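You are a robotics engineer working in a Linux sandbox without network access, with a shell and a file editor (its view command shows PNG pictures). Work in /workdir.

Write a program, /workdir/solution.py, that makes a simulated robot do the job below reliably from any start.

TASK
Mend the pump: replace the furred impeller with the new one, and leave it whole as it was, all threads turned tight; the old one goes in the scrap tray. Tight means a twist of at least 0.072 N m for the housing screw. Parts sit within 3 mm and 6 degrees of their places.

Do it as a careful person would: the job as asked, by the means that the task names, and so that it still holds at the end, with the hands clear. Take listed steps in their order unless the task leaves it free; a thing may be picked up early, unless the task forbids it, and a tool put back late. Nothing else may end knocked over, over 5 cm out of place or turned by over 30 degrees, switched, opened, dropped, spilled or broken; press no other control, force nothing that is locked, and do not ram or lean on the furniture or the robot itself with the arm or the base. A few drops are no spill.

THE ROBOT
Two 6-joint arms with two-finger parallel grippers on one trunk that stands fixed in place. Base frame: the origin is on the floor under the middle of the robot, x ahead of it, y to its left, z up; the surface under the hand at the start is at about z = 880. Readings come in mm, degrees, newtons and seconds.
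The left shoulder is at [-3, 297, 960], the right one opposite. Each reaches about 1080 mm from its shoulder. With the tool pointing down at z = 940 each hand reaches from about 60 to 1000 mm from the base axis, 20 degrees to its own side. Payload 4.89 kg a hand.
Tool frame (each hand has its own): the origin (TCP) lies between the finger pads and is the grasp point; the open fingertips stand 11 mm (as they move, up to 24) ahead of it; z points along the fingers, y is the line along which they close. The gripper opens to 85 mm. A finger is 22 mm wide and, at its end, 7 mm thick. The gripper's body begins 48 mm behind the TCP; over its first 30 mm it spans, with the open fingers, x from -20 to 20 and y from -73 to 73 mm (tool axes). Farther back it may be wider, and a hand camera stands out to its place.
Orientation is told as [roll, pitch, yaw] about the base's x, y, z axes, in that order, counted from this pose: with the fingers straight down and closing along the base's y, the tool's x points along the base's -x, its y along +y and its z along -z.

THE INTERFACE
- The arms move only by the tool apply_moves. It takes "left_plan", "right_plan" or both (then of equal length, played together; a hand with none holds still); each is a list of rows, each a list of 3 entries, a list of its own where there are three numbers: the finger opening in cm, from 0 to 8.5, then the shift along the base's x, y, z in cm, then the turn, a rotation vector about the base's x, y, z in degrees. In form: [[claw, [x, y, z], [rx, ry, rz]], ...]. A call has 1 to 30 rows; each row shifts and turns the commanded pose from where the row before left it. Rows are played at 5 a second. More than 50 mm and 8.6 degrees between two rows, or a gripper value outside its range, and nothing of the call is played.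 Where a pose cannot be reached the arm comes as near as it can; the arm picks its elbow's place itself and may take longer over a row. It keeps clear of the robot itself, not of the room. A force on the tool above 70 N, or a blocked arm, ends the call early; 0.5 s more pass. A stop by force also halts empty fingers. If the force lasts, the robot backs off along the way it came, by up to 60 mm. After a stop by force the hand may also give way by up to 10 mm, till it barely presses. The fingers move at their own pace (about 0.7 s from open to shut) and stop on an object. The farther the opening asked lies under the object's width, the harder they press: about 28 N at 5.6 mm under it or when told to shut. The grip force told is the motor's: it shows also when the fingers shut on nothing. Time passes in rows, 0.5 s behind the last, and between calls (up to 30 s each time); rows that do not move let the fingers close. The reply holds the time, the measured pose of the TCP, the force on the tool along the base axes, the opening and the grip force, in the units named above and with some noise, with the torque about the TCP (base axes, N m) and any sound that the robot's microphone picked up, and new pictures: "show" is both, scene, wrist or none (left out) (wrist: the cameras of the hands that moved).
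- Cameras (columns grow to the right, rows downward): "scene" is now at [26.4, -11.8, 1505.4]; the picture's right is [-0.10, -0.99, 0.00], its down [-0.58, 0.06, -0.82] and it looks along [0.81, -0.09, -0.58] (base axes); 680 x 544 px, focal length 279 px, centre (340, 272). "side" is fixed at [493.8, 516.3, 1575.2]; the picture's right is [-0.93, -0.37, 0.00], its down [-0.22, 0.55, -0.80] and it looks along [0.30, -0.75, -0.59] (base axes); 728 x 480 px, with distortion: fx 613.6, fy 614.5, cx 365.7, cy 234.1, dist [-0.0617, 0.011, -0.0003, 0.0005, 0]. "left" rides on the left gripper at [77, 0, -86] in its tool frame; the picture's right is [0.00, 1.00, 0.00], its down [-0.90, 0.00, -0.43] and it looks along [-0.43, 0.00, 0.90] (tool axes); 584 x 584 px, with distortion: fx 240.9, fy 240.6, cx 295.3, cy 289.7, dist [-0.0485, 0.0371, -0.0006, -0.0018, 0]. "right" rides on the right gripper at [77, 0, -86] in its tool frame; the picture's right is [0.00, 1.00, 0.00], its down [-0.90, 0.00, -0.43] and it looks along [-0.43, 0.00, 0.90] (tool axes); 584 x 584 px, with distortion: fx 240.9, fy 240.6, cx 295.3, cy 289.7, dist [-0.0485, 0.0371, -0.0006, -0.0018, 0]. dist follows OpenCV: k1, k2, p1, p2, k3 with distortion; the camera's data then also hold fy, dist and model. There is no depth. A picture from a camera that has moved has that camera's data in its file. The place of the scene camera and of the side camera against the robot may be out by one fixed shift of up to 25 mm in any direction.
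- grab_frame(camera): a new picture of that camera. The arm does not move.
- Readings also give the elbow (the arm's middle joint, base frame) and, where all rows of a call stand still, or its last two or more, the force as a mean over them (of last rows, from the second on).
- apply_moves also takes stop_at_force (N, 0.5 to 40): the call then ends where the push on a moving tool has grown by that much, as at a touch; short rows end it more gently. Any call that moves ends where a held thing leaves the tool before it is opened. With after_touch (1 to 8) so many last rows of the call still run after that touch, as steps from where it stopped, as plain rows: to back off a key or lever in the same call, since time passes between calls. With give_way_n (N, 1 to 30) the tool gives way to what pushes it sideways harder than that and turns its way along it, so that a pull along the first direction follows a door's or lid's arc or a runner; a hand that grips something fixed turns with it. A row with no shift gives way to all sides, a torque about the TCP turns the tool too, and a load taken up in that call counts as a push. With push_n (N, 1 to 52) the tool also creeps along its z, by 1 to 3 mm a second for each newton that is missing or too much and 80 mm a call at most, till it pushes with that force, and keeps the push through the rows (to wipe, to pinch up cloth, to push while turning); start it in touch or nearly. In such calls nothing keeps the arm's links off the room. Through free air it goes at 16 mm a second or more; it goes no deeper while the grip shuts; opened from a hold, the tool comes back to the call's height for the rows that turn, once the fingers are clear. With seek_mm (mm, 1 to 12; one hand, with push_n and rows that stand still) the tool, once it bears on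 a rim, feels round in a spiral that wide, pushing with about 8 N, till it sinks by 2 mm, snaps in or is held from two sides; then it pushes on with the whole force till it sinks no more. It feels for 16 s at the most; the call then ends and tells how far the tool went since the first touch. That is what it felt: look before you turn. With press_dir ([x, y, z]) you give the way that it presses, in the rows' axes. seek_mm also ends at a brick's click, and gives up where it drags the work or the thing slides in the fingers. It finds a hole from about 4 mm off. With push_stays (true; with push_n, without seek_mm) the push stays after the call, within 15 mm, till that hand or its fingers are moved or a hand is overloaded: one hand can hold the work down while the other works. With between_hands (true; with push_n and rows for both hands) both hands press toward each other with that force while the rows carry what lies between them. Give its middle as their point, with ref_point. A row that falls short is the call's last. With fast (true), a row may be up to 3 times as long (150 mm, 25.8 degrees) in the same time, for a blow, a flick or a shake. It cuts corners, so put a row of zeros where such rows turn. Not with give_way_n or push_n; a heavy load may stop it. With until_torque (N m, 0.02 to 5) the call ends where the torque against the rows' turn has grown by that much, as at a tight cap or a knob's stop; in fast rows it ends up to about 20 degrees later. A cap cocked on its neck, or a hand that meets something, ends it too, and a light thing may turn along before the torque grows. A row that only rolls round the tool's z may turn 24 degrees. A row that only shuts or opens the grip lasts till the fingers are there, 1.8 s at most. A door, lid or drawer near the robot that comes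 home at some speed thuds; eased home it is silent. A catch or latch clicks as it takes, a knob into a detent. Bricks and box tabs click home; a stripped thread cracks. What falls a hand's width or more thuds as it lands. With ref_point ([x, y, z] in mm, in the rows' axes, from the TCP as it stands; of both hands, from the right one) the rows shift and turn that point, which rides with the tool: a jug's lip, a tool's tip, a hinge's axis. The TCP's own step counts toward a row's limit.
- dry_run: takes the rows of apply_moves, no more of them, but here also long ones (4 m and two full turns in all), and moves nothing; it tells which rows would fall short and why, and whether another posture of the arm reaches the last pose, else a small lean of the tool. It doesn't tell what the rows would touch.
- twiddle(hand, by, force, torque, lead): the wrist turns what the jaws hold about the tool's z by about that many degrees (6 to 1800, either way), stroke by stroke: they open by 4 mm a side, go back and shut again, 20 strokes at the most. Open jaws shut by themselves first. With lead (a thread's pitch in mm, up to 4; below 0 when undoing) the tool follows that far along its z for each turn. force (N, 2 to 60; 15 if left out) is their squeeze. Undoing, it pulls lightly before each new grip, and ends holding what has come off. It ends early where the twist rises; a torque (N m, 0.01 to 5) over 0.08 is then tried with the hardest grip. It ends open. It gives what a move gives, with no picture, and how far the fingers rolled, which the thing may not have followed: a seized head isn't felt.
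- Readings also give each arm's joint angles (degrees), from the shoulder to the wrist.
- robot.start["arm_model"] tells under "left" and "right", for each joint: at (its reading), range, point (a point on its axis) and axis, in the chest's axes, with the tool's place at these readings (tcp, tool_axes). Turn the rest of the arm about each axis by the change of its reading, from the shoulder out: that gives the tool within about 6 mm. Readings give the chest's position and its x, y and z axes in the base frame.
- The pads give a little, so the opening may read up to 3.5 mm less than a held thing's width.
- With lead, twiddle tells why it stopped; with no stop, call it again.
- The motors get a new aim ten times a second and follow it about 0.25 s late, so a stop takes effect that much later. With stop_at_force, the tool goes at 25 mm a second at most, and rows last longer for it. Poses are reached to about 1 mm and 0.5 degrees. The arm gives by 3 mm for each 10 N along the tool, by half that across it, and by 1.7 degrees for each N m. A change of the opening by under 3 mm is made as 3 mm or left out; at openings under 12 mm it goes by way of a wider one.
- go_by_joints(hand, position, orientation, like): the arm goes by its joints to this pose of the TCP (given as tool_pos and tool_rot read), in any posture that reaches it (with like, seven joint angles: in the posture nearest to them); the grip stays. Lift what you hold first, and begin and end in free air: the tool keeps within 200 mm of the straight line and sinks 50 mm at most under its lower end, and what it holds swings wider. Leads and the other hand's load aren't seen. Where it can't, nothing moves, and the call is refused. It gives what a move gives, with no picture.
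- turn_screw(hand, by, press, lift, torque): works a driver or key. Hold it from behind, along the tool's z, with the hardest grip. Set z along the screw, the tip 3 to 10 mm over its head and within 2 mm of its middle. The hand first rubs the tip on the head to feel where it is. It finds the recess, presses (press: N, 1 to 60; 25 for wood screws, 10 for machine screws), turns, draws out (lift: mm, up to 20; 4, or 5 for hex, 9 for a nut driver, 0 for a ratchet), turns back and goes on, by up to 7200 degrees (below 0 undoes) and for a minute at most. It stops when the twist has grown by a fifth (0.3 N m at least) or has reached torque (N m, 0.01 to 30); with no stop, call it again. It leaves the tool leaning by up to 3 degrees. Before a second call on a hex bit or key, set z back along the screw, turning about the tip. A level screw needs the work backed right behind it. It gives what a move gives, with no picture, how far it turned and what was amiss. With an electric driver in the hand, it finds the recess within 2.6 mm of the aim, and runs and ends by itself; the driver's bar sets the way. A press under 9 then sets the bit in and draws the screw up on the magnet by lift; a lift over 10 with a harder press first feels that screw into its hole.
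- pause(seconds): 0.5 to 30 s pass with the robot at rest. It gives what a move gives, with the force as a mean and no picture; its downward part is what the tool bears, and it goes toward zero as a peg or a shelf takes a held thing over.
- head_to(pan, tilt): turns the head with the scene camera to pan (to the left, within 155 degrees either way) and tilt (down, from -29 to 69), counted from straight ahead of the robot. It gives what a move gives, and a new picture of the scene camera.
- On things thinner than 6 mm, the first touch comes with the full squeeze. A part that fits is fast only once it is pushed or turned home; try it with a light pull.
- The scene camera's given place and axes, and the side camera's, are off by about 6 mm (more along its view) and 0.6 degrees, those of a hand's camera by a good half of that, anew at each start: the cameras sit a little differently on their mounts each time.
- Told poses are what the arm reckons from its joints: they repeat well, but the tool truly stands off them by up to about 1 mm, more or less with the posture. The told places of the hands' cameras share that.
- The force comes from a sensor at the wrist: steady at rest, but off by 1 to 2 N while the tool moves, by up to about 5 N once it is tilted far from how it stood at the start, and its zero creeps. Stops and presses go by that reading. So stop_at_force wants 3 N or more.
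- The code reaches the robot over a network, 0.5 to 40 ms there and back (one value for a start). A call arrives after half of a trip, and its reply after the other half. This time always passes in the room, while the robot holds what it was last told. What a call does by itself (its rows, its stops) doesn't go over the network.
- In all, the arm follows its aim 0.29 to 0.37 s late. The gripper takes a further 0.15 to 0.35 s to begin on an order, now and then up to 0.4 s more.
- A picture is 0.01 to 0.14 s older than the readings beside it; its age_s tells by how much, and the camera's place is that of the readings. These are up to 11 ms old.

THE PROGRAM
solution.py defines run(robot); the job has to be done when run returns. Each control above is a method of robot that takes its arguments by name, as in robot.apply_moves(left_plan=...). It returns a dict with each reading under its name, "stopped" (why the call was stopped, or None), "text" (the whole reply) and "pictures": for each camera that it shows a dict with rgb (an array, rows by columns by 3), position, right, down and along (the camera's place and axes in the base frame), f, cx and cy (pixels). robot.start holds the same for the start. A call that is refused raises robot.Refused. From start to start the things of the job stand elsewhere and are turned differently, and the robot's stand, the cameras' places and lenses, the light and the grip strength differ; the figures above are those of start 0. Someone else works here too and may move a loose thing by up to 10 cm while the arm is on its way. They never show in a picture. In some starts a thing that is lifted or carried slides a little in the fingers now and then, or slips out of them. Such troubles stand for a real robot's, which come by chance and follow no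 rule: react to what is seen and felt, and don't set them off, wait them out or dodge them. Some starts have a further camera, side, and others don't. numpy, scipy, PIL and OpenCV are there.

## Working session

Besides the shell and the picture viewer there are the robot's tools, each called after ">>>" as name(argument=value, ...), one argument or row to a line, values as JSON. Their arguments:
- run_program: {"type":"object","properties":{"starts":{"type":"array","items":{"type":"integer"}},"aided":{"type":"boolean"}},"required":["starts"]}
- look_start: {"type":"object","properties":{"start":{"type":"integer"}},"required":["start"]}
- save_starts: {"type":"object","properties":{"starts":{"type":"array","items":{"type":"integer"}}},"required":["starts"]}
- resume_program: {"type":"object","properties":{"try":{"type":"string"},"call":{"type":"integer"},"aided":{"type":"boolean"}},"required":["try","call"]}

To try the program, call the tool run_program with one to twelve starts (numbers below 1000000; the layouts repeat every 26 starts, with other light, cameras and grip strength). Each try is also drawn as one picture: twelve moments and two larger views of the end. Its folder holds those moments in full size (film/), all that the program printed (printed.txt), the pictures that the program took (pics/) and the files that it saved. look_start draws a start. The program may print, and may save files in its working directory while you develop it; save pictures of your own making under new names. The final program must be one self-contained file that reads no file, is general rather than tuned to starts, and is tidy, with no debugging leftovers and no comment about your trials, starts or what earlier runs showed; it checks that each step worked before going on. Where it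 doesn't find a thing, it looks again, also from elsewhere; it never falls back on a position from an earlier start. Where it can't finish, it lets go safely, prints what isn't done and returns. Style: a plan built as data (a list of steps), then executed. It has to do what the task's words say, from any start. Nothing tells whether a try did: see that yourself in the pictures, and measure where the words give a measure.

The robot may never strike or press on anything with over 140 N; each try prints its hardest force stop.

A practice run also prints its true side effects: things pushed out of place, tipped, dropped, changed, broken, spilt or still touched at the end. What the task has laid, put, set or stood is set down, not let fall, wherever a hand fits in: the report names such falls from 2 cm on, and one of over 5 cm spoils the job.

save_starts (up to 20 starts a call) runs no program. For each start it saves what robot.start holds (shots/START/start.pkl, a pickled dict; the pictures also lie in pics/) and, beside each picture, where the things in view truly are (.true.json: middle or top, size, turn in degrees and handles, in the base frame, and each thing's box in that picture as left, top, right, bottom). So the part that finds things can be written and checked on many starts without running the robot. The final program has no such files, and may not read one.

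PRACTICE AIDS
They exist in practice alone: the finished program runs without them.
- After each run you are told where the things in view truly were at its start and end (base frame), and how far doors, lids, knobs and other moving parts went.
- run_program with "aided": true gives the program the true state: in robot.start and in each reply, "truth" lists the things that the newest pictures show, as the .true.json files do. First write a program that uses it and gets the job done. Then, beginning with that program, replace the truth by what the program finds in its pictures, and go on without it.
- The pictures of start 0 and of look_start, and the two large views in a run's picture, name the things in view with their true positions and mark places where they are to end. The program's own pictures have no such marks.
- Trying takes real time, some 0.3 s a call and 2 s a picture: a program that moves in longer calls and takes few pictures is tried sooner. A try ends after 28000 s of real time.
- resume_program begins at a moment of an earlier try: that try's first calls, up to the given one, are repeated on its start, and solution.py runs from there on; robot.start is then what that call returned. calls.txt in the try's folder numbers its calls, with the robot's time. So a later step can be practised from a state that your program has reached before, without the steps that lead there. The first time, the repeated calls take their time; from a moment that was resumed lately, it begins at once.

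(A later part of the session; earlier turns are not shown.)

```bash
cd /workdir && cat src/30_shapes.py src/50_bench.py
```

```text
# ---------------------------------------------------------------------------
# The things of the job. Each frame lies in the middle of the thing's underside
# (the board's: on its top, under the pump), with x away from the pump's outlet.
# ---------------------------------------------------------------------------

PIXEL_OFFSET = 0.5
TABLE_TOP = 880.0
BOARD_MIDDLE, BOARD_HALF, BOARD_THICK = vec(10, 0, 0), (85.0, 280.0), 10.0
CRADLE_HALF, CRADLE_TOP = (59.0, 68.0), 12.0
PLATE_TOP = 66.0  # the motor's face, over the board
FLANGE_HALF, FLANGE_THICK = (50.0, 56.0), 5.0
BOWL_RADIUS, BOWL_TOP = 39.0, 58.7
INLET_RADIUS, INLET_BORE, INLET_TOP = 16.0, 11.8, 84.1
OUTLET, OUTLET_RADIUS = vec(-68, 0, 23.5), 11.0
SCREWS = (vec(0, 48, 0), vec(0, -48, 0))
PINS = (vec(36, 44, 11.1), vec(36, -44, 11.1))
SHAFT_TOP = 21.5
TRAY_HALF, TRAY_FLOOR, TRAY_TOP = (60.0, 47.5), 4.0, 28.0

HOUSING = [(0, BOWL_RADIUS), (BOWL_TOP, BOWL_RADIUS), (BOWL_TOP + 0.1, INLET_RADIUS), (INLET_TOP, INLET_RADIUS)]
STRAINER = [(0, 30), (33, 30), (33.1, 8), (50, 8)]
IMPELLER = [(0, 25), (12, 25), (12.1, 8), (27, 8)]
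SCREW = [(-14, 2), (-2, 2), (-1.9, 4.5), (2, 4.5)]  # from the middle of its head
TRAY = [(0, TRAY_HALF[1]), (TRAY_TOP, TRAY_HALF[1])]
PUMP = [(0, 75), (PLATE_TOP + 5, 75), (PLATE_TOP + BOWL_TOP, 42), (PLATE_TOP + INLET_TOP, 18)]

# The driver's frame lies in its handle's end, with z toward the tip.
BUTT = [(0, 6), (1, 10), (3, 13.3), (6, 15.4), (16.3, 16.3)]
GRIP = [(16.3, 16.3), (54, 16.1), (66, 14.6), (77.5, 12.4)]
COLLAR = [(77.5, 12.4), (84, 12.1), (93, 13.2), (98, 12.4), (101, 9.4), (102, 5)]
SHAFT = [(102.1, 2.9), (189, 2.9)]
BIT = [(189, 2.8), (200, 2.7), (202.5, 2.0), (204.5, 0.8)]
DRIVER = BUTT + GRIP + COLLAR + SHAFT + BIT
TIP = vec(0, 0, 204.5)


def board_shape(eye):
    outline = rectangle(*BOARD_HALF, 0.0, WARM, gap=6.0)
    outline[:, :3] += BOARD_MIDDLE
    outline[faces_eye(outline, eye), 2] = -BOARD_THICK
    return unhidden(outline, eye, lambda points: within(PUMP, points))


def housing_shape(eye):
    flange = rectangle(*FLANGE_HALF, FLANGE_THICK, LIGHT)
    flange = flange[(flange[:, 0] > -49) | (np.abs(flange[:, 1]) > 18)]
    flange[faces_eye(flange, eye), 2] = 0.3
    samples = np.vstack([flange, circle(BOWL_TOP * Z, BOWL_RADIUS, count=72),
                         flanks(eye, [(FLANGE_THICK + 3, BOWL_RADIUS), (BOWL_TOP - 2, BOWL_RADIUS)], gap=5.0)])
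    return np.vstack([unhidden(samples, eye, lambda points: within(HOUSING, points)),
                      circle(INLET_TOP * Z, INLET_BORE, -LIGHT)])


def outlet_shape(eye):
    """The housing's outlet and its holes for the pins, which tell its front from its back."""
    samples = np.vstack([circle(OUTLET, OUTLET_RADIUS, count=30, axes=(Y, Z))]
                        + [circle((*pin[:2], FLANGE_THICK), 2.6, -LIGHT, 12) for pin in PINS])
    return unhidden(samples, eye, lambda points: within(HOUSING, points))


def driver_shape(eye):
    samples = np.vstack([flanks(eye, BUTT, RED, 1.0), flanks(eye, GRIP, -LIGHT), flanks(eye, COLLAR, RED, 1.0),
                         flanks(eye, SHAFT, ANY, 4.0), flanks(eye, BIT, -LIGHT, 1.0),
                         arc(eye, *GRIP[0], Z, RED), arc(eye, *GRIP[-1], -Z, RED), arc(eye, *BIT[0], -Z, -LIGHT)])
    return unhidden(samples, eye, lambda points: within(DRIVER, points))


def bands_shape(eye):
    """The red edges of the handle, which show against any background."""
    return np.vstack([arc(eye, *GRIP[0], Z, RED), arc(eye, *GRIP[-1], -Z, RED), arc(eye, 97.5, 12.5, Z, RED),
                      flanks(eye, COLLAR[1:3], RED, 1.0)])


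def handle_shape(eye):
    samples = driver_shape(eye)
    return samples[samples[:, 2] < SHAFT[0][0]]


def plate_shape(eye):
    outline = rectangle(*FLANGE_HALF, 0.0, BLUE)
    return np.vstack([outline[~faces_eye(outline, eye)]]
                     + [circle(screw, 2.8, -LIGHT, 12) for screw in SCREWS]
                     + [circle(pin, 2.3, LIGHT, 12) for pin in PINS])


def bare_plate_shape(eye):
    return np.vstack([plate_shape(eye), circle(SHAFT_TOP * Z, 3.1, LIGHT, 36)])


def strainer_shape(eye):
    rim = circle(31 * Z, 29.7, BLUE)
    rim[faces_eye(rim, eye), 2] = 3.0
    samples = np.vstack([rim, circle(30.5 * Z, 26.4, -BLUE), spokes(8, 12, 25, 2.35, 32.6, BLUE),
                         flanks(eye, [(6, 29.7), (30, 29.7)], BLUE), flanks(eye, [(35, 8), (49, 8)], BLUE)])
    return unhidden(samples, eye, lambda points: within([(33, 8.5), (50, 8.5)], points))


def impeller_shape(eye, mix):
    samples = np.vstack([circle(3 * Z, 25.1, mix, 60), spokes(6, 11, 23.5, 1.3, 12, LIGHT)])
    return np.vstack([unhidden(samples, eye, lambda points: within([(0, 8.5), (27, 8.5)], points)),
                      circle(27 * Z, 8.1, LIGHT, 20), circle(27 * Z, 3.0, -LIGHT, 16)])


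def screw_shape(eye):
    return np.vstack([flanks(eye, SCREW[:2], -LIGHT, 1.0), arc(eye, *SCREW[0], -Z, -LIGHT)[::4],
                      flanks(eye, SCREW[2:], ANY, 0.8), arc(eye, *SCREW[2], -Z, ANY)[::2],
                      arc(eye, *SCREW[3], Z, ANY)[::2]])


def tray_shape(eye):
    rim = rectangle(*TRAY_HALF, TRAY_TOP, RED, gap=4.0, corner=10.0)
    rim[faces_eye(rim, eye), 2] = 10.0
    return rim


def fingers_shape(eye):
    """The outline of the wide open fingers' pads, in the tool's frame."""
    rows = []
    for s in (-1, 1):
        rows += [line((8.5, s * 44.5, 11), (8.5, s * 48, 11), X, -LIGHT, 0.4),
                 line((5.5, s * 42.75, 11), (-5, s * 42.75, 11), -s * Y, -LIGHT, 1.0),
                 line((-10.3, s * 42.5, 4), (-10.3, s * 42.5, -23), -X, -LIGHT, 2.0),
                 line((9, s * 50.65, 9), (9, s * 50.65, 3), s * Y, -LIGHT, 1.0)]
    return np.vstack(rows)


def blueness(view, points):
    """Over a half where the points are bluer than the picture as a whole, under it where they are redder."""
    red, _, blue = view.colours_of(points).mean(axis=0) / np.maximum(np.median(view.rgb[::4, ::4], axis=(0, 1)), 1)
    return blue / (red + blue)


class Thing:
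    """Something to look for, which looks the same when turned by its fold."""

    gap, spread = 4.0, vec(10, 10, 1, 0.2, 0.2, 10)
    slide, least_slide = vec(2, 1, 2, 0.3, 3, 2), 2.8  # how it may move in a grip, and what can be seen of that
    # Where to look for it in a grip, the likely places first (across, outward, swivel),
    # in how many pixels round them, and what share of its edges must show there.
    slips, reaches, seen_in_grip = [list(product([0], (0, 3, 6, 9), [0]))], (5, 4, 3, 2, 1.5), SEEN / 2
    lying, middle = np.eye(3), vec(0, 0, 15)
    footprint = (38.0, 38.0)  # half the size of the bare spot that it is set down on

    def __init__(self, name, shape, profile, fold, juts=()):
        self.name, self.fold = name, fold
        self.shape = self.boldest = shape
        self.radius, self.height = max(radius for _, radius in profile), profile[-1][0]
        self.pose = None  # where it was last seen
        self.outline = np.vstack([circle(z * Z, radius) for z, radius in profile] + list(juts))[:, :3]

    def turns(self):
        return yaws(7.5, self.fold / 2)

    def fit(self, views, guess, spread):
        """Its pose near a guess, and the share of its edges that were found."""
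        pose, share = fit_pose(views, self.shape, guess, spread)
        log('      fit', self.name, pose.p, round(pose.yaw, 1), round(pose.tilt, 1), 'share', share, 'colour', float(self.has_its_colour(views[-1], pose)))  #D
        return pose, share * self.has_its_colour(views[-1], pose)

    def has_its_colour(self, view, pose):
        return True

    def shape_in_hand(self, view, pose):
        return view.past_grippers(self.shape, pose)

    def detect(self, view, place, span):
        """Its best fit in a picture, within the span round a place."""
        guesses = scan(view, self.shape, Pose(place, self.lying), self.turns(), span, max(self.gap, span / 65))[:5]
        return max((self.fit([view], guess, self.spread) for guess in guesses), key=lambda found: found[1])

    def hull(self):
        """Points round it, in the base frame."""
        return self.pose(self.outline)

    def fall(self, pose):
        """Reckon where it is after it has slipped out of a hand at that pose."""
        self.pose = Pose((*(pose(self.middle) - self.lying @ self.middle)[:2], TABLE_TOP + 5), self.lying)


class Part(Thing):
    """A part of the pump, which is gripped from above by its stem."""

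    aside = 130.0  # how far to the pump's left it waits on the table

    def __init__(self, name, shape, profile, fold, depth, **more):
        super().__init__(name, shape, profile, fold, **more)
        self.depth = depth  # how far it must rise to come free
        self.tips, self.width = profile[-2][0] + 2.5, 2 * profile[-1][1]  # of the fingers on its stem
        self.claw = self.width + 20


class Housing(Part):
    spread, seen_in_grip, footprint, aside = vec(10, 10, 2, 3, 3, 10), 0.85 * SEEN, (45.0, 56.0), 0.0

    def __init__(self):
        super().__init__("housing", housing_shape, HOUSING, 360, 57,
                         juts=[rectangle(*FLANGE_HALF, 14.0), line((-68, 0, 35), (-39, 0, 35), Z)])

    def detect(self, view, place, span):
        """After a fall it may stand tilted over an edge."""
        found = [super().detect(view, place, span)]
        if found[0][1] < 0.65:
            guesses = scan(view, self.shape, Pose(found[0][0].p), tilted(self.turns(), 6.5), 18, 3.0)
            found += [self.fit([view], guess, self.spread) for guess in guesses[:3]]
        pose, share = max(found, key=lambda each: each[1])
        both_ways = [pose.nudged(vec(0, 0, 0, 0, 0, angle)) for angle in (0, 180)]
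        shares = [fit_pose([view], outlet_shape, each, vec(0.3, 0.3, 0.3, 0, 0, 0), (1.5,))[1] for each in both_ways]
        return both_ways[np.argmax(shares)], share


class SmallPart(Part):
    """A light round part, which may lie tilted over an edge or on a peg."""

    gap, spread = 2.5, vec(10, 10, 8, 10, 10, 10)

    def turns(self):
        return tilted(yaws(15, self.fold / 2), 19)


class Impeller(SmallPart):
    """The furred impeller is browner than the picture as a whole, the new one is not."""

    def __init__(self, name, mix, blues):
        super().__init__(name, lambda eye: impeller_shape(eye, mix), IMPELLER, 60, 27)
        self.blues = blues

    def has_its_colour(self, view, pose):
        return self.blues[0] <= blueness(view, pose(circle(self.height * Z, 5.5, count=12)[:, :3])) <= self.blues[1]


class Tray(Thing):
    def __init__(self):
        super().__init__("scrap tray", tray_shape, TRAY, 180, juts=[rectangle(*TRAY_HALF, TRAY_TOP)])

    def has_its_colour(self, view, pose):
        red, green, _ = view.colours_of(pose(rectangle(*np.subtract(TRAY_HALF, 8), TRAY_TOP)[:, :3])).T
        return np.mean(green < 0.6 * red) > 0.6


class Screw(Thing):
    """A loose screw, which lies on its side. It is grey, unlike the wood, and its shaft is dark."""

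    spread, tip, middle = vec(3, 0, 3, 0, 10, 0), SCREW[0][0] * Z, SCREW[0][0] * Z / 2
    tilt, footprint = 78.0, (22.0, 22.0)
    lying = turn(X * tilt)
    # Seen from above: boxes on its head, on its shaft, and on the ground at its ends and its sides.
    head, shaft = (0, 0, 4, 1.6), (0, 8, 1.5, 5)
    ground = ((0, -7, 4, 1.5), (0, 19, 3, 1.5), (6.5, 10, 2, 4), (-6.5, 10, 2, 4), (9, 0, 1.5, 3), (-9, 0, 1.5, 3))

    def __init__(self):
        super().__init__("screw", screw_shape, SCREW, 360)
        self.place = None  # where it waits on the table

    @classmethod
    def sightings(cls, view, floor, span, gap=0.8):
        """Poses of what may be screws within the span round a place on a floor, each with how well it fits."""
        grid, turns, scores = floor + 3.5 * Z + level_grid(span + 15, gap), yaws(12, 180), []
        odd, dark = standing_out(view, grid)
        searched = view.inside(view.pixels(grid), 12) & (np.abs(grid - floor).max(axis=-1) < span)
        for matrix in turns:
            body = box_means(odd, gap, matrix, cls.head) + box_means(dark, gap, matrix, cls.shaft)
            ground = [box_means(odd, gap, matrix, box) for box in cls.ground]
            scores.append(searched * ((body - np.minimum(*ground[:2])) / 2 - np.mean(ground, axis=0)))
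        for score, which, place in peaks(scores, grid, 25)[:8]:
            if score > 0.4:
                guess = scan(view, screw_shape, Pose(place + 1.4 * Z, turns[which] @ cls.lying), yaws(3, 12), 3, 0.7)[0]
                pose, share = fit_pose([view], screw_shape, guess, cls.spread, (3, 2, 1.5))
                if blueness(view, pose(np.linspace(cls.tip, 0 * Z, 14))) > 0.44:
                    yield pose, (score + share) / 2


class Driver(Thing):
    """The screwdriver. After a fall it may lean on something, or stand in a screw."""

    spread, lying, middle = vec(10, 5, 10, 0.3, 10, 0), turn(X * 93.2), vec(0, 0, 80)
    slide, least_slide = vec(2, 1, 0, 0.5, 2, 0), 0.8
    slips = [[(0, 0, 0)], list(product(range(-20, 21, 4), (0, 6, 12), range(-20, 21, 4)))]
    reaches = (8, 6, 4, 3, 2, 1.5)
    # By how much the tip points down, and how high the handle's end is over the table.
    attitudes = ((3, 22), (78, 283), (-17, 17), (86, 287), (68, 272), (25, 100), (0, 95), (-38, 17), (48, 170))

    def __init__(self):
        super().__init__("screwdriver", driver_shape, DRIVER, 360)
        self.boldest = handle_shape

    def shape_in_hand(self, view, pose):
        return bands_shape

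    def detect(self, view, place, span):
        best, spread = (None, 0.0), self.spread
        for pitch, height in self.attitudes:
            start = Pose((*place[:2], TABLE_TOP + height), turn(X * (90 + pitch)))
            step = 9 / max(0.2, math.cos(math.radians(pitch)))
            for guess in scan(view, handle_shape, start, yaws(step, 180), span, 5.5)[:3]:
                guess = fit_pose([view], handle_shape, guess, spread, (8, 6, 4, 3))[0]
                best = max(best, self.fit([view], guess, spread), key=lambda found: found[1])
            if best[1] > 0.58:
                break
            spread = vec(10, 10, 10, 10, 10, 0)
        return best

    def fall(self, pose):
        super().fall(pose)
        if pose.tilt > 160:
            self.pose = pose
# ---------------------------------------------------------------------------
# The bench: where things are, and ways between them
# ---------------------------------------------------------------------------

SIDES = (1, -1)  # left and right
HEADROOM = 14.0
MARGINS = (8.0, 4.0, 0.0)  # round the hand: the widest that can be had is kept
FENCE = 150.0  # the hands keep before this line behind the pump, unless a thing has fallen there
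# Looks for a thing: how far round its last place to search, from how far, at what yaw, and how far aside.
SEARCHES = ((110, 230, 45, 0), (110, 230, -45, 0), (260, 400, 0, 0), (110, 230, 0, 0), (260, 400, 50, 0),
            (260, 400, -50, 0), (260, 400, 0, 250), (260, 400, 0, -250))


def fits_in(tool, width, claw, obstacles, margin):
    """Whether a hand at that pose keeps clear of the obstacles as it shuts from claw to width."""
    points = tool.inverse()(obstacles)
    near_camera = np.linalg.norm(points - CAMERA.p, axis=-1) < 26 + margin
    return not (in_gripper(points, claw, margin) | in_gripper(points, width, margin) | near_camera).any()


def rough_mount(views):
    """How a hand's camera is shifted on its mount, from where it sees the open fingers."""
    best = (0.0, np.zeros(6))
    for shift in product(range(-8, 9, 4), range(-8, 9, 4), (-5, 5)):
        start = vec(*shift, 0, 0, 0)
        x, shares = fit([(view, fingers_shape, lambda x: CAMERA.nudged(start + x).inverse()) for view in views],
                        vec(5, 5, 5, 0, 0, 0), (12, 9, 7, 5, 3, 2))
        best = max(best, (np.mean(shares), start + x), key=lambda found: found[0])
    return best[1]


class Bench:
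    """The main hand does the work; the helper passes the screwdriver and holds it meanwhile."""

    def __init__(self, robot):
        self.robot = robot
        self.readings = dict(robot.start)
        self.left, self.right = (Hand(robot, name, self.readings) for name in ("left", "right"))
        self.main, self.helper = self.right, self.left
        self.board = self.pump = None
        self.overview = []  # pictures of the whole board
        self.headroom = HEADROOM
        self.housing = Housing()
        self.strainer = SmallPart("strainer", strainer_shape, STRAINER, 45, 27)
        self.old = Impeller("furred impeller", ANY, (0.0, 0.495))
        self.new = Impeller("new impeller", LIGHT, (0.485, 0.72))
        self.tray = Tray()
        self.driver = Driver()
        self.screws = {side: Screw() for side in SIDES}

    def other(self, hand):
        return self.left if hand is self.right else self.right

    def hand_on(self, side):
        return self.left if side > 0 else self.right

    def standing(self):
        things = (self.housing, self.strainer, self.old, self.new, self.tray, self.driver)
        return [thing for thing in things if thing.pose and thing not in (self.left.load, self.right.load)]

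    def obstacles(self, but):
        """Points on the motor, on the things that stand about, and on the fence."""
        motor = [rectangle(*FLANGE_HALF, z, gap=6.0)[:, :3] for z in (0, -15, -30, -45)] + [np.array(PINS)]
        behind = max(FENCE, self.board.inverse()(but.hull())[:, 0].max() + 40)
        fence = [line((behind + z / 4, -300, z), (behind + z / 4, 300, z), X, gap=15.0)[:, :3] for z in range(0, 200, 20)]
        points = [self.pump(np.vstack(motor)), self.board(np.vstack(fence))]
        points += [thing.hull() for thing in self.standing()
                   if thing is not but and (not isinstance(but, Part) or norm((thing.pose.p - self.pump.p)[:2]) > 10)]
        return np.vstack(points)

    def clear_height(self, hand):
        """The height of the TCP at which the hand passes over everything, even with a part hanging by its top."""
        tops = [thing.hull()[:, 2].max() for thing in self.standing()]
        top = max(tops + [self.board.p[2] + PLATE_TOP + SHAFT_TOP])
        return top + self.headroom + FINGERTIPS + (hand.load.height if isinstance(hand.load, Part) else 0)

    def way_over(self, hand, goal, height=None):
        """Poses that lead the hand up, across and down to a goal."""
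        height = height or self.clear_height(hand)
        return [hand.arm.drawn_in(pose.shifted(Z * (height - pose.p[2])))
                for pose in (hand.aim, goal) if pose.p[2] < height - 1] + [goal]

    def park(self, hand):
        place = Pose((610, 370 * hand.side, 1170), DOWN)
        if norm(hand.aim.p - place.p) > 3:
            hand.move(*self.way_over(hand, place) if self.board else [place], pace=CARRY if hand.load else SWIFT)

    def look_at(self, hand, target, distance, yaw):
        """A picture from above; yaw counts from the direction in which the arm reaches out."""
        lean = 30 if target[2] > self.pump.p[2] + INLET_TOP else 0
        pose = sighting(target, distance, leaning(hand.arm.bearing(target) + yaw, lean))
        pose.p[2] = max(pose.p[2], self.clear_height(hand))
        return hand.look(*self.way_over(hand, hand.arm.drawn_in(pose)), claw=None if hand.load else OPEN)

    def find_board(self):
        """Find the board roughly with the head's camera, and choose the main hand."""
        self.park(self.left)
        self.park(self.right)
        for pan, tilt in ((0, 40), (30, 40), (-30, 40), (0, 55), (0, 28)):
            view = View(self.robot.head_to(pan=pan, tilt=tilt)["pictures"]["scene"])
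            ahead = view.pose.R[:, 2]
            middle = view.pose.p + ahead * (TABLE_TOP + BOARD_THICK - view.pose.p[2]) / ahead[2]
            guess = scan(view, board_shape, Pose(middle), yaws(4, 44), 400, 10.0)[0]
            board, share = fit_pose([view], board_shape, guess, vec(20, 20, 20, 1, 1, 5))
            log('board', board.p, board.yaw, share)  #D
            if share > 0.6:
                self.board = upright((*board.p[:2], middle[2]), board.yaw)
                self.housing.pose = self.pump = self.board.shifted(Z * PLATE_TOP)
                self.main, self.helper = (self.right, self.left) if board.p[1] < 5 else (self.left, self.right)
                return
        raise Trouble("the pump's board is not in sight")

    def calibrate(self, hand):
        """Find how the hand's camera sits, from its own fingers, the board and the housing."""
        self.park(self.other(hand))
        hand.mount = np.zeros(6)
        views = [self.look_at(hand, self.board(Z * 60), 340, 0)]
        guess = scan(views[0], board_shape, self.board, yaws(1.5, 7), 80, 4.0)[0]
        views += [self.look_at(hand, guess(Z * 60), 260, yaw * hand.side) for yaw in (-60, 60)]
        rough, terms = rough_mount(views), []
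        guess = guess.shifted(views[0].told.R @ rough[:3])
        for view in views:
            def board_seen(x, view=view):
                return view.told.nudged(rough + x[:6]).inverse() @ guess.nudged(x[6:12])
            terms += [(view, board_shape, board_seen),
                      (view, housing_shape, lambda x, seen=board_seen: seen(x) @ Pose(Z * PLATE_TOP).nudged(x[12:])),
                      (view, fingers_shape, lambda x: CAMERA.nudged(rough + x[:6]).inverse())]
        x, shares = fit(terms, [4, 4, 4, 0.4, 0.4, 0.4, 10, 10, 10, 0.1, 0.1, 5, 2, 2, 0, 0, 0, 2],
                        (16, 12, 9, 7, 5, 4, 3, 2, 1.5, 1.5))
        log('calib', hand.name, guess.p - self.board.p, rough, x, np.array(shares))  #D
        board = guess.nudged(x[6:12])
        self.board = upright(board.p, board.yaw)
        if np.reshape(shares, (3, 3)).mean(axis=0).min() < SEEN:
            raise Trouble(f"the {hand.name} camera does not see the pump on its board")
        hand.mount = rough + x[:6]
        self.housing.pose = self.pump = self.board @ Pose(Z * PLATE_TOP).nudged(x[12:])
        self.overview = views
        for view in views:
            view.pose = view.told.nudged(hand.mount)

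    def note_places(self):
        """Find the loose things in the pictures of the whole board; a closer look follows before each is used."""
        self.strainer.pose = self.old.pose = self.pump
        for thing, side in ((self.new, -1), (self.driver, -1), (self.tray, 1)):
            place = self.board(vec(-10, 150 * side, 0))
            pose, share = max((thing.detect(view, place, 130) for view in self.overview), key=lambda found: found[1])
            thing.pose = pose if share >= SEEN else Pose(place, thing.lying)
            log('noted', thing.name, pose.p - self.board.p, pose.yaw, share)  #D

    def locate(self, thing, hand):
        """Find a thing, first where it was and then farther afield; gives a picture with it near the middle."""
        for span, distance, yaw, aside in SEARCHES:
            for _ in range(2):
                place, target = thing.pose.p, thing.pose(thing.middle)
                if span > 200:
                    place = target = self.board(vec(-50, target[1] - self.board.p[1] + aside, -BOARD_THICK / 2))
                view = self.look_at(hand, target, distance, yaw * -hand.side)
                pose, share = thing.fit([view], thing.pose, thing.spread)
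                if share < 0.65:
                    pose, share = thing.detect(view, place, span)
                if share < SEEN and isinstance(thing, Part):
                    pose, share = thing.detect(view, self.pump.p, 50)
                if share < SEEN:
                    break
                thing.pose = pose
                if distance < 300 and norm(pose(thing.middle) - target) < 30:
                    return view
                span, distance = SEARCHES[0][:2]
        raise Trouble(f"the {thing.name} is not to be found")

    def confirm(self, thing, views):
        """Fix a thing's pose from pictures taken from different sides."""
        spread = np.where(thing.spread > 0, 6.0, 0)
        pose, share = thing.fit(views, thing.pose, spread)
        if share < 0.8 * SEEN:
            pose, _ = fit_pose(views, thing.boldest, thing.pose, 3 * spread, (24, 18, 14, 10, 8, 6, 4, 3))
            pose, share = thing.fit(views, pose, spread)
        if share < 0.8 * SEEN:
            raise Trouble(f"the {thing.name} is no longer where it was seen")
        floors = self.board.p[2] + vec(-BOARD_THICK, 0, PLATE_TOP)
        floor = floors[np.argmin(np.abs(floors - pose.p[2]))]
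        if pose.tilt < 3 and abs(floor - pose.p[2]) < 4:
            pose, _ = thing.fit(views, upright((*pose.p[:2], floor), pose.yaw), LEVEL)
        thing.pose = pose

    def free_place(self, thing, hand, aside):
        """A bare spot on the table before the board, about that far to the left of the pump."""
        front, half = BOARD_MIDDLE[0] - BOARD_HALF[0], np.array(thing.footprint) + 5
        wanted = vec(front - half[0] - 10, aside, -BOARD_THICK)
        grid = np.stack(np.broadcast_arrays(np.arange(front - 200, front, 2.0)[:, None],
                                            np.arange(-270, 270, 2.0)[None, :], -BOARD_THICK), -1)
        target = self.board(wanted)
        for yaw in (0, 30, -30):
            view = self.look_at(hand, target, 380, self.board.yaw - hand.arm.bearing(target) + yaw)
            pixels = view.pixels(self.board(grid))
            picture = np.log(np.maximum(view.colours(pixels), 0) + 20)
            rough = cv2.morphologyEx(picture, cv2.MORPH_GRADIENT, np.ones((3, 3))).max(axis=2) > 0.16
            off = picture - np.median(picture[-40:].reshape(-1, 3), axis=0)
            bare = ~rough & (np.abs(off.mean(axis=2)) < 0.6) & (np.ptp(off, axis=2) < 0.2) & view.inside(pixels)
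            for screw in self.screws.values():
                if screw.pose:
                    bare &= np.linalg.norm(self.board(grid) - screw.pose(screw.middle), axis=-1) > 18
            room = cv2.erode(bare.astype(np.uint8), np.ones(np.ceil(half).astype(int)), borderValue=0) > 0
            cv2.imwrite(f'free{_n[0]}.png', np.vstack([view.colours(pixels)[..., ::-1], np.dstack([bare * 255, room * 255, rough * 255])]))  #D
            spots = grid[room]
            if len(spots):
                spot = spots[np.argmin(np.linalg.norm(spots - wanted, axis=1))]
                log('place', thing.name, spot)  #D
                return upright(self.board(spot), self.pump.yaw)
        raise Trouble(f"there is no free place for the {thing.name}")
```

```bash
cd /workdir && grep -n "STEP\|TROUBLE" runs/055_start393/log.txt | head -50; awk '/STEP put in the left/,0' runs/055_start393/log.txt | cut -c1-220 | head -120
```

```text
1:STEP find the pump t 0.0
3:STEP calibrate the helper's camera t 4.0
8:STEP calibrate the main hand's camera t 18.8
13:STEP note the places t 34.3
56:STEP undo the left screw t 34.3
113:STEP undo the right screw t 212.2
156:STEP take out the left screw t 312.9
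182:STEP take out the right screw t 376.5
199:STEP take off the housing t 406.9
223:STEP take off the strainer t 452.3
243:STEP put the furred impeller in the scrap tray t 489.7
266:STEP fit the new impeller t 525.5
293:STEP fit the strainer t 569.9
316:STEP fit the housing t 611.3
359:STEP put in the left screw t 679.3
395:STEP put in the right screw t 730.9
412:TROUBLE the screw must be laid down and gripped anew t 783.1
426:STEP put in the right screw t 793.1
527:TROUBLE the screw does not go down on its seat t 988.5
550:STEP put in the right screw t 1000.4
573:TROUBLE the screw is not to be found t 1086.8
589:STEP put in the right screw t 1091.3
612:TROUBLE the screw is not to be found t 1175.1
628:STEP put in the right screw t 1179.4
655:TROUBLE the screw is not to be found t 1278.5
STEP put in the left screw t 679.3
  pic 69 left
      speck -10.0 [633.34 228.67 883.96] -98.97 0.7082573
    T housing screw [634.0, 234.0, 883.0] 160.0 78 [876.0, 891.0]
    T housing screw [632.0, -80.0, 883.0] 155.0 78 [876.0, 891.0]
      mid [634.26 234.47 882.71]
      room 0 [-5.5  0.  20. ]
grip t 693.1 left [632.1, 222.7, 904.4] [0.0, 0.1, 81.2] F [-0.2, -0.5, 2.5] T [0.04, -0.04, 0.01] op 8.8 24.7 J 100.3 87.4 
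  pic 70 left
      hole [744.81 126.54 955.06] level fit [ 0.67 -0.38  0.  ]
      pump [0.27 0.03 0.84] 0.87
    T housing screw [702.0, 191.0, 976.0] 133.0 40 [965.0, 986.0]
    T housing screw [632.0, -80.0, 883.0] 155.0 78 [876.0, 891.0]
      mid [702.7  191.02 975.13]
      sink [755.4  144.3    5.23] [ 0.2 -0.4 -0.7]
      sink [755.4  144.3    4.13] [ 0.6  0.4 -0.3]
      sink [755.4  144.3    4.23] [0.8 0.4 0. ]
      sink [755.7  144.1    3.43] [-0.2  0.   1.3]
      sink [755.7  144.2    3.33] [ 0.2 -0.1  3.4]
      flange 0.33
      sink [749.  145.4   2.4] [ 0.3 -0.2  0. ]
      sink [749.  145.4   2.5] [ 0.4  0.1 -0.2]
      sink [749.1 145.4   1.6] [ 0.4  0.7 -0.1]
      sink [749.1 144.8   0.8] [ 0.   0.5 -0.2]
      sink [749.  144.6  -0.2] [-0.2  0.3 -0.4]
      ease 0 True [ 0.67 -0.41  2.6 ] [-0.2  0.3 -0.4] [-0.06  0.02  0.04]
      sink [749.2 144.6   1.8] [-0.3  0.   0.1]
      sink [749.2 144.6   1.9] [0.1 0.1 0.1]
      sink [749.  144.9   1. ] [ 0.2 -0.1 -0.3]
      sink [748.9 144.8  -0.3] [ 0.2 -0.1 -0.4]
      ease 0 True [-0.1  0.2 -1.2] [ 0.2 -0.1 -0.4] [-0.05  0.01 -0.02]
      sink [748.9 144.8  -0.2] [-0.4  0.5  0.6]
inserted t 728.2 left [748.9, 144.8, 977.8] [-0.5, 77.8, 79.8] F [-2.0, 4.9, 0.0] T [-0.13, -0.04, 0.23] op 8.8 24.7 J 68.7 34.7 
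      tip [745.81 126.46 953.49] -1.8
    T housing screw [745.0, 127.0, 962.0] 125.0 0 [954.0, 970.0]
    T housing screw [632.0, -80.0, 883.0] 155.0 78 [876.0, 891.0]
STEP put in the right screw t 730.9
  pic 71 right
      speck -10.0 [631.28 -74.76 883.88] 100.73 0.72401106
    T housing screw [745.0, 127.0, 962.0] 125.0 0 [954.0, 970.0]
    T housing screw [632.0, -80.0, 883.0] 155.0 78 [876.0, 891.0]
      mid [632.37 -80.53 882.64]
      room 0 [-5.5  0.  20. ]
grip t 749.4 right [630.4, -69.2, 904.0] [-0.6, -0.1, -79.3] F [-0.1, -0.1, -0.4] T [0.0, -0.01, -0.01] op 0.0 20.1 J 87.8 99.4 
  pic 72 right
      speck -10.0 [ 588.96 -151.54  884.07] 55.88 0.66274977
  pic 73 right
      speck -10.0 [ 589.2  -152.13  883.97] 54.99 0.72325957
    T housing screw [745.0, 127.0, 962.0] 125.0 0 [954.0, 970.0]
    T housing screw [586.0, -157.0, 883.0] -38.0 78 [876.0, 891.0]
      mid [ 585.84 -156.94  882.72]
      room 180 [ 0.  0. 20.]
grip t 781.6 right [588.8, -152.4, 903.9] [-0.1, -0.3, 54.9] F [-0.8, 0.4, 1.8] T [-0.04, 0.05, -0.04] op 8.8 24.7 J 102.7 -41.2 
TROUBLE the screw must be laid down and gripped anew t 783.1
    T new impeller [745.0, 79.0, 969.0] -150.0 0 [956.0, 983.0]
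    T pump housing [736.0, 79.0, 998.0] -90.0 0 [956.0, 1040.0]
    T housing screw [745.0, 127.0, 962.0] 125.0 0 [954.0, 970.0]
    T housing screw [585.0, -157.0, 913.0] -39.0 78 [906.0, 920.0]
    T furred impeller [754.0, 269.0, 907.0] -64.0 0 [894.0, 921.0]
    T drainpump scrap None -90.0 None None
    T cross screwdriver [807.0, -96.0, 905.0] -92.0 0 [890.0, 921.0]
    T pump motor [745.0, 79.0, 934.0] -90.0 0 [890.0, 978.0]
    T drain pump job board [755.0, 80.0, 893.0] -90.0 0 [880.0, 906.0]
    T scrap tray [755.0, 270.0, 904.0] -90.0 0 [890.0, 918.0]
    T washed stamp [900.0, -260.0, 915.0] -90.0 0 [880.0, 950.0]
    T hand vacuum [765.0, -114.0, 549.0] -90.0 1 [470.0, 629.0]
INJECT screw right t 789.7 at [ 588.89 -152.15  916.27]
STEP put in the right screw t 793.1
  pic 74 right
      speck -10.0 [ 595.83 -151.8   883.98] -32.01 0.50585073
      mid [ 590.85 -148.69  882.73]
      room 0 [-5.5  0.  20. ]
   STOP right 808.0 stopped in row 6 (right hand): the force on the tool changed by as much as was asked; the commanded pose now lies on the row's line, as far along as t
grip t 810.3 right [600.9, -153.9, 903.8] [0.1, -0.1, 148.0] F [-0.5, 0.2, -0.3] T [-0.04, -0.04, -0.03] op 8.8 24.8 J 100.6 -134.6 
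  pic 75 right
      hole [744.74  30.54 955.06] level fit [-0.01  0.66  0.  ]
      pump [ 0.14  0.88 -0.37] 0.91
    T housing screw [745.0, 127.0, 962.0] 125.0 0 [954.0, 970.0]
    T housing screw [703.0, -35.0, 979.0] 119.0 142 [970.0, 989.0]
      mid [702.41 -32.6  974.78]
      sink [755.4   13.6    5.72] [ 0.4 -0.1 -0.2]
      sink [755.4   13.8    4.42] [-0.3  0.2 -0.2]
      sink [755.4   13.8    4.52] [ 0.3  0.1 -0.1]
      sink [755.5   13.7    3.52] [ 0.2  0.2 -0.5]
      sink [755.5   13.5    2.52] [ 0.   0.3 -0.2]
      sink [755.5   13.5    2.52] [ 0.3  0.1 -0.1]
      sink [755.7   13.5    1.52] [-0.1  0.4 -0.2]
      sink [755.4   13.7    0.62] [0.1 0.4 0.1]
      sink [755.4   13.7    0.12] [0.1 0.1 2.1]
      flange -2.88
      sink [748.7  13.5   2.8] [-0.5 -0.4  0.1]
      sink [748.7  13.4   2.8] [-0.3  0.   0.2]
      sink [748.6  13.4   2. ] [-0.4 -0.3  0.3]
      sink [748.5  13.3   0.8] [-0.3 -0.2  0.8]
      sink [748.5  13.3   0.8] [-0.3 -0.2  0.8]
      sink [748.5  13.3   0.7] [-0.6 -0.4  3.1]
      ease 0 False [ 0.44 -0.13  3.5 ] [-0.6 -0.4  3.1] [ 0.02  0.01 -0.06]
      sink [747.5  14.6   3.1] [-0.4  0.6  0.1]
      sink [747.6  14.5   2.4] [-0.5  0.4  1.6]
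      sink [747.5  14.5   2.4] [0.  0.  1.9]
      ease 1 False [-0.56  1.07  5.2 ] [0.  0.  1.9] [ 0.02 -0.01 -0.01]
      sink [747.9  11.9   3.8] [-0.1  0.3  0.3]
      sink [747.6  12.    2.6] [0.  0.  0.6]
      sink [747.8  12.2   1.7] [0.1 0.  0.2]
      sink [747.9  12.2   1.4] [0.1 0.1 0.9]
      sink [747.9  12.2   1.4] [-0.2  0.1  3.2]
      ease 2 False [-0.16 -1.23  4.2 ] [-0.2  0.1  3.2] [0.   0.02 0.02]
      sink [749.  15.   3.] [-0.2  0.1  0.1]
      sink [749.  15.   3.] [-0.1 -0.1  0.3]
      sink [749.   14.9   2.1] [0.4 0.1 1.9]
      ease 3 False [0.94 1.47 4.9 ] [0.4 0.1 1.9] [-0.08  0.    0.02]
      sink [746.7  13.8   2.1] [0.3 0.1 0. ]
      sink [746.7  13.8   2.1] [ 0.4 -0.1  0. ]
      sink [746.8  13.8   1.7] [ 0.4 -0.1  2.9]
      ease 4 False [-1.32  0.35  4.5 ] [ 0.4 -0.1  2.9] [ 0.01  0.01 -0.01]
      sink [749.6  13.2   3. ] [0.2 0.  0.6]
      sink [749.6  13.3   1.8] [ 0.3 -0.1  0.6]
      sink [749.6  13.3   1.9] [0.2 0.1 0.3]
      sink [749.6  13.3   1.6] [0.2 0.1 3.2]
      ease 5 False [ 1.48 -0.15  4.4 ] [0.2 0.1 3.2] [-0.01 -0.02  0.03]
```

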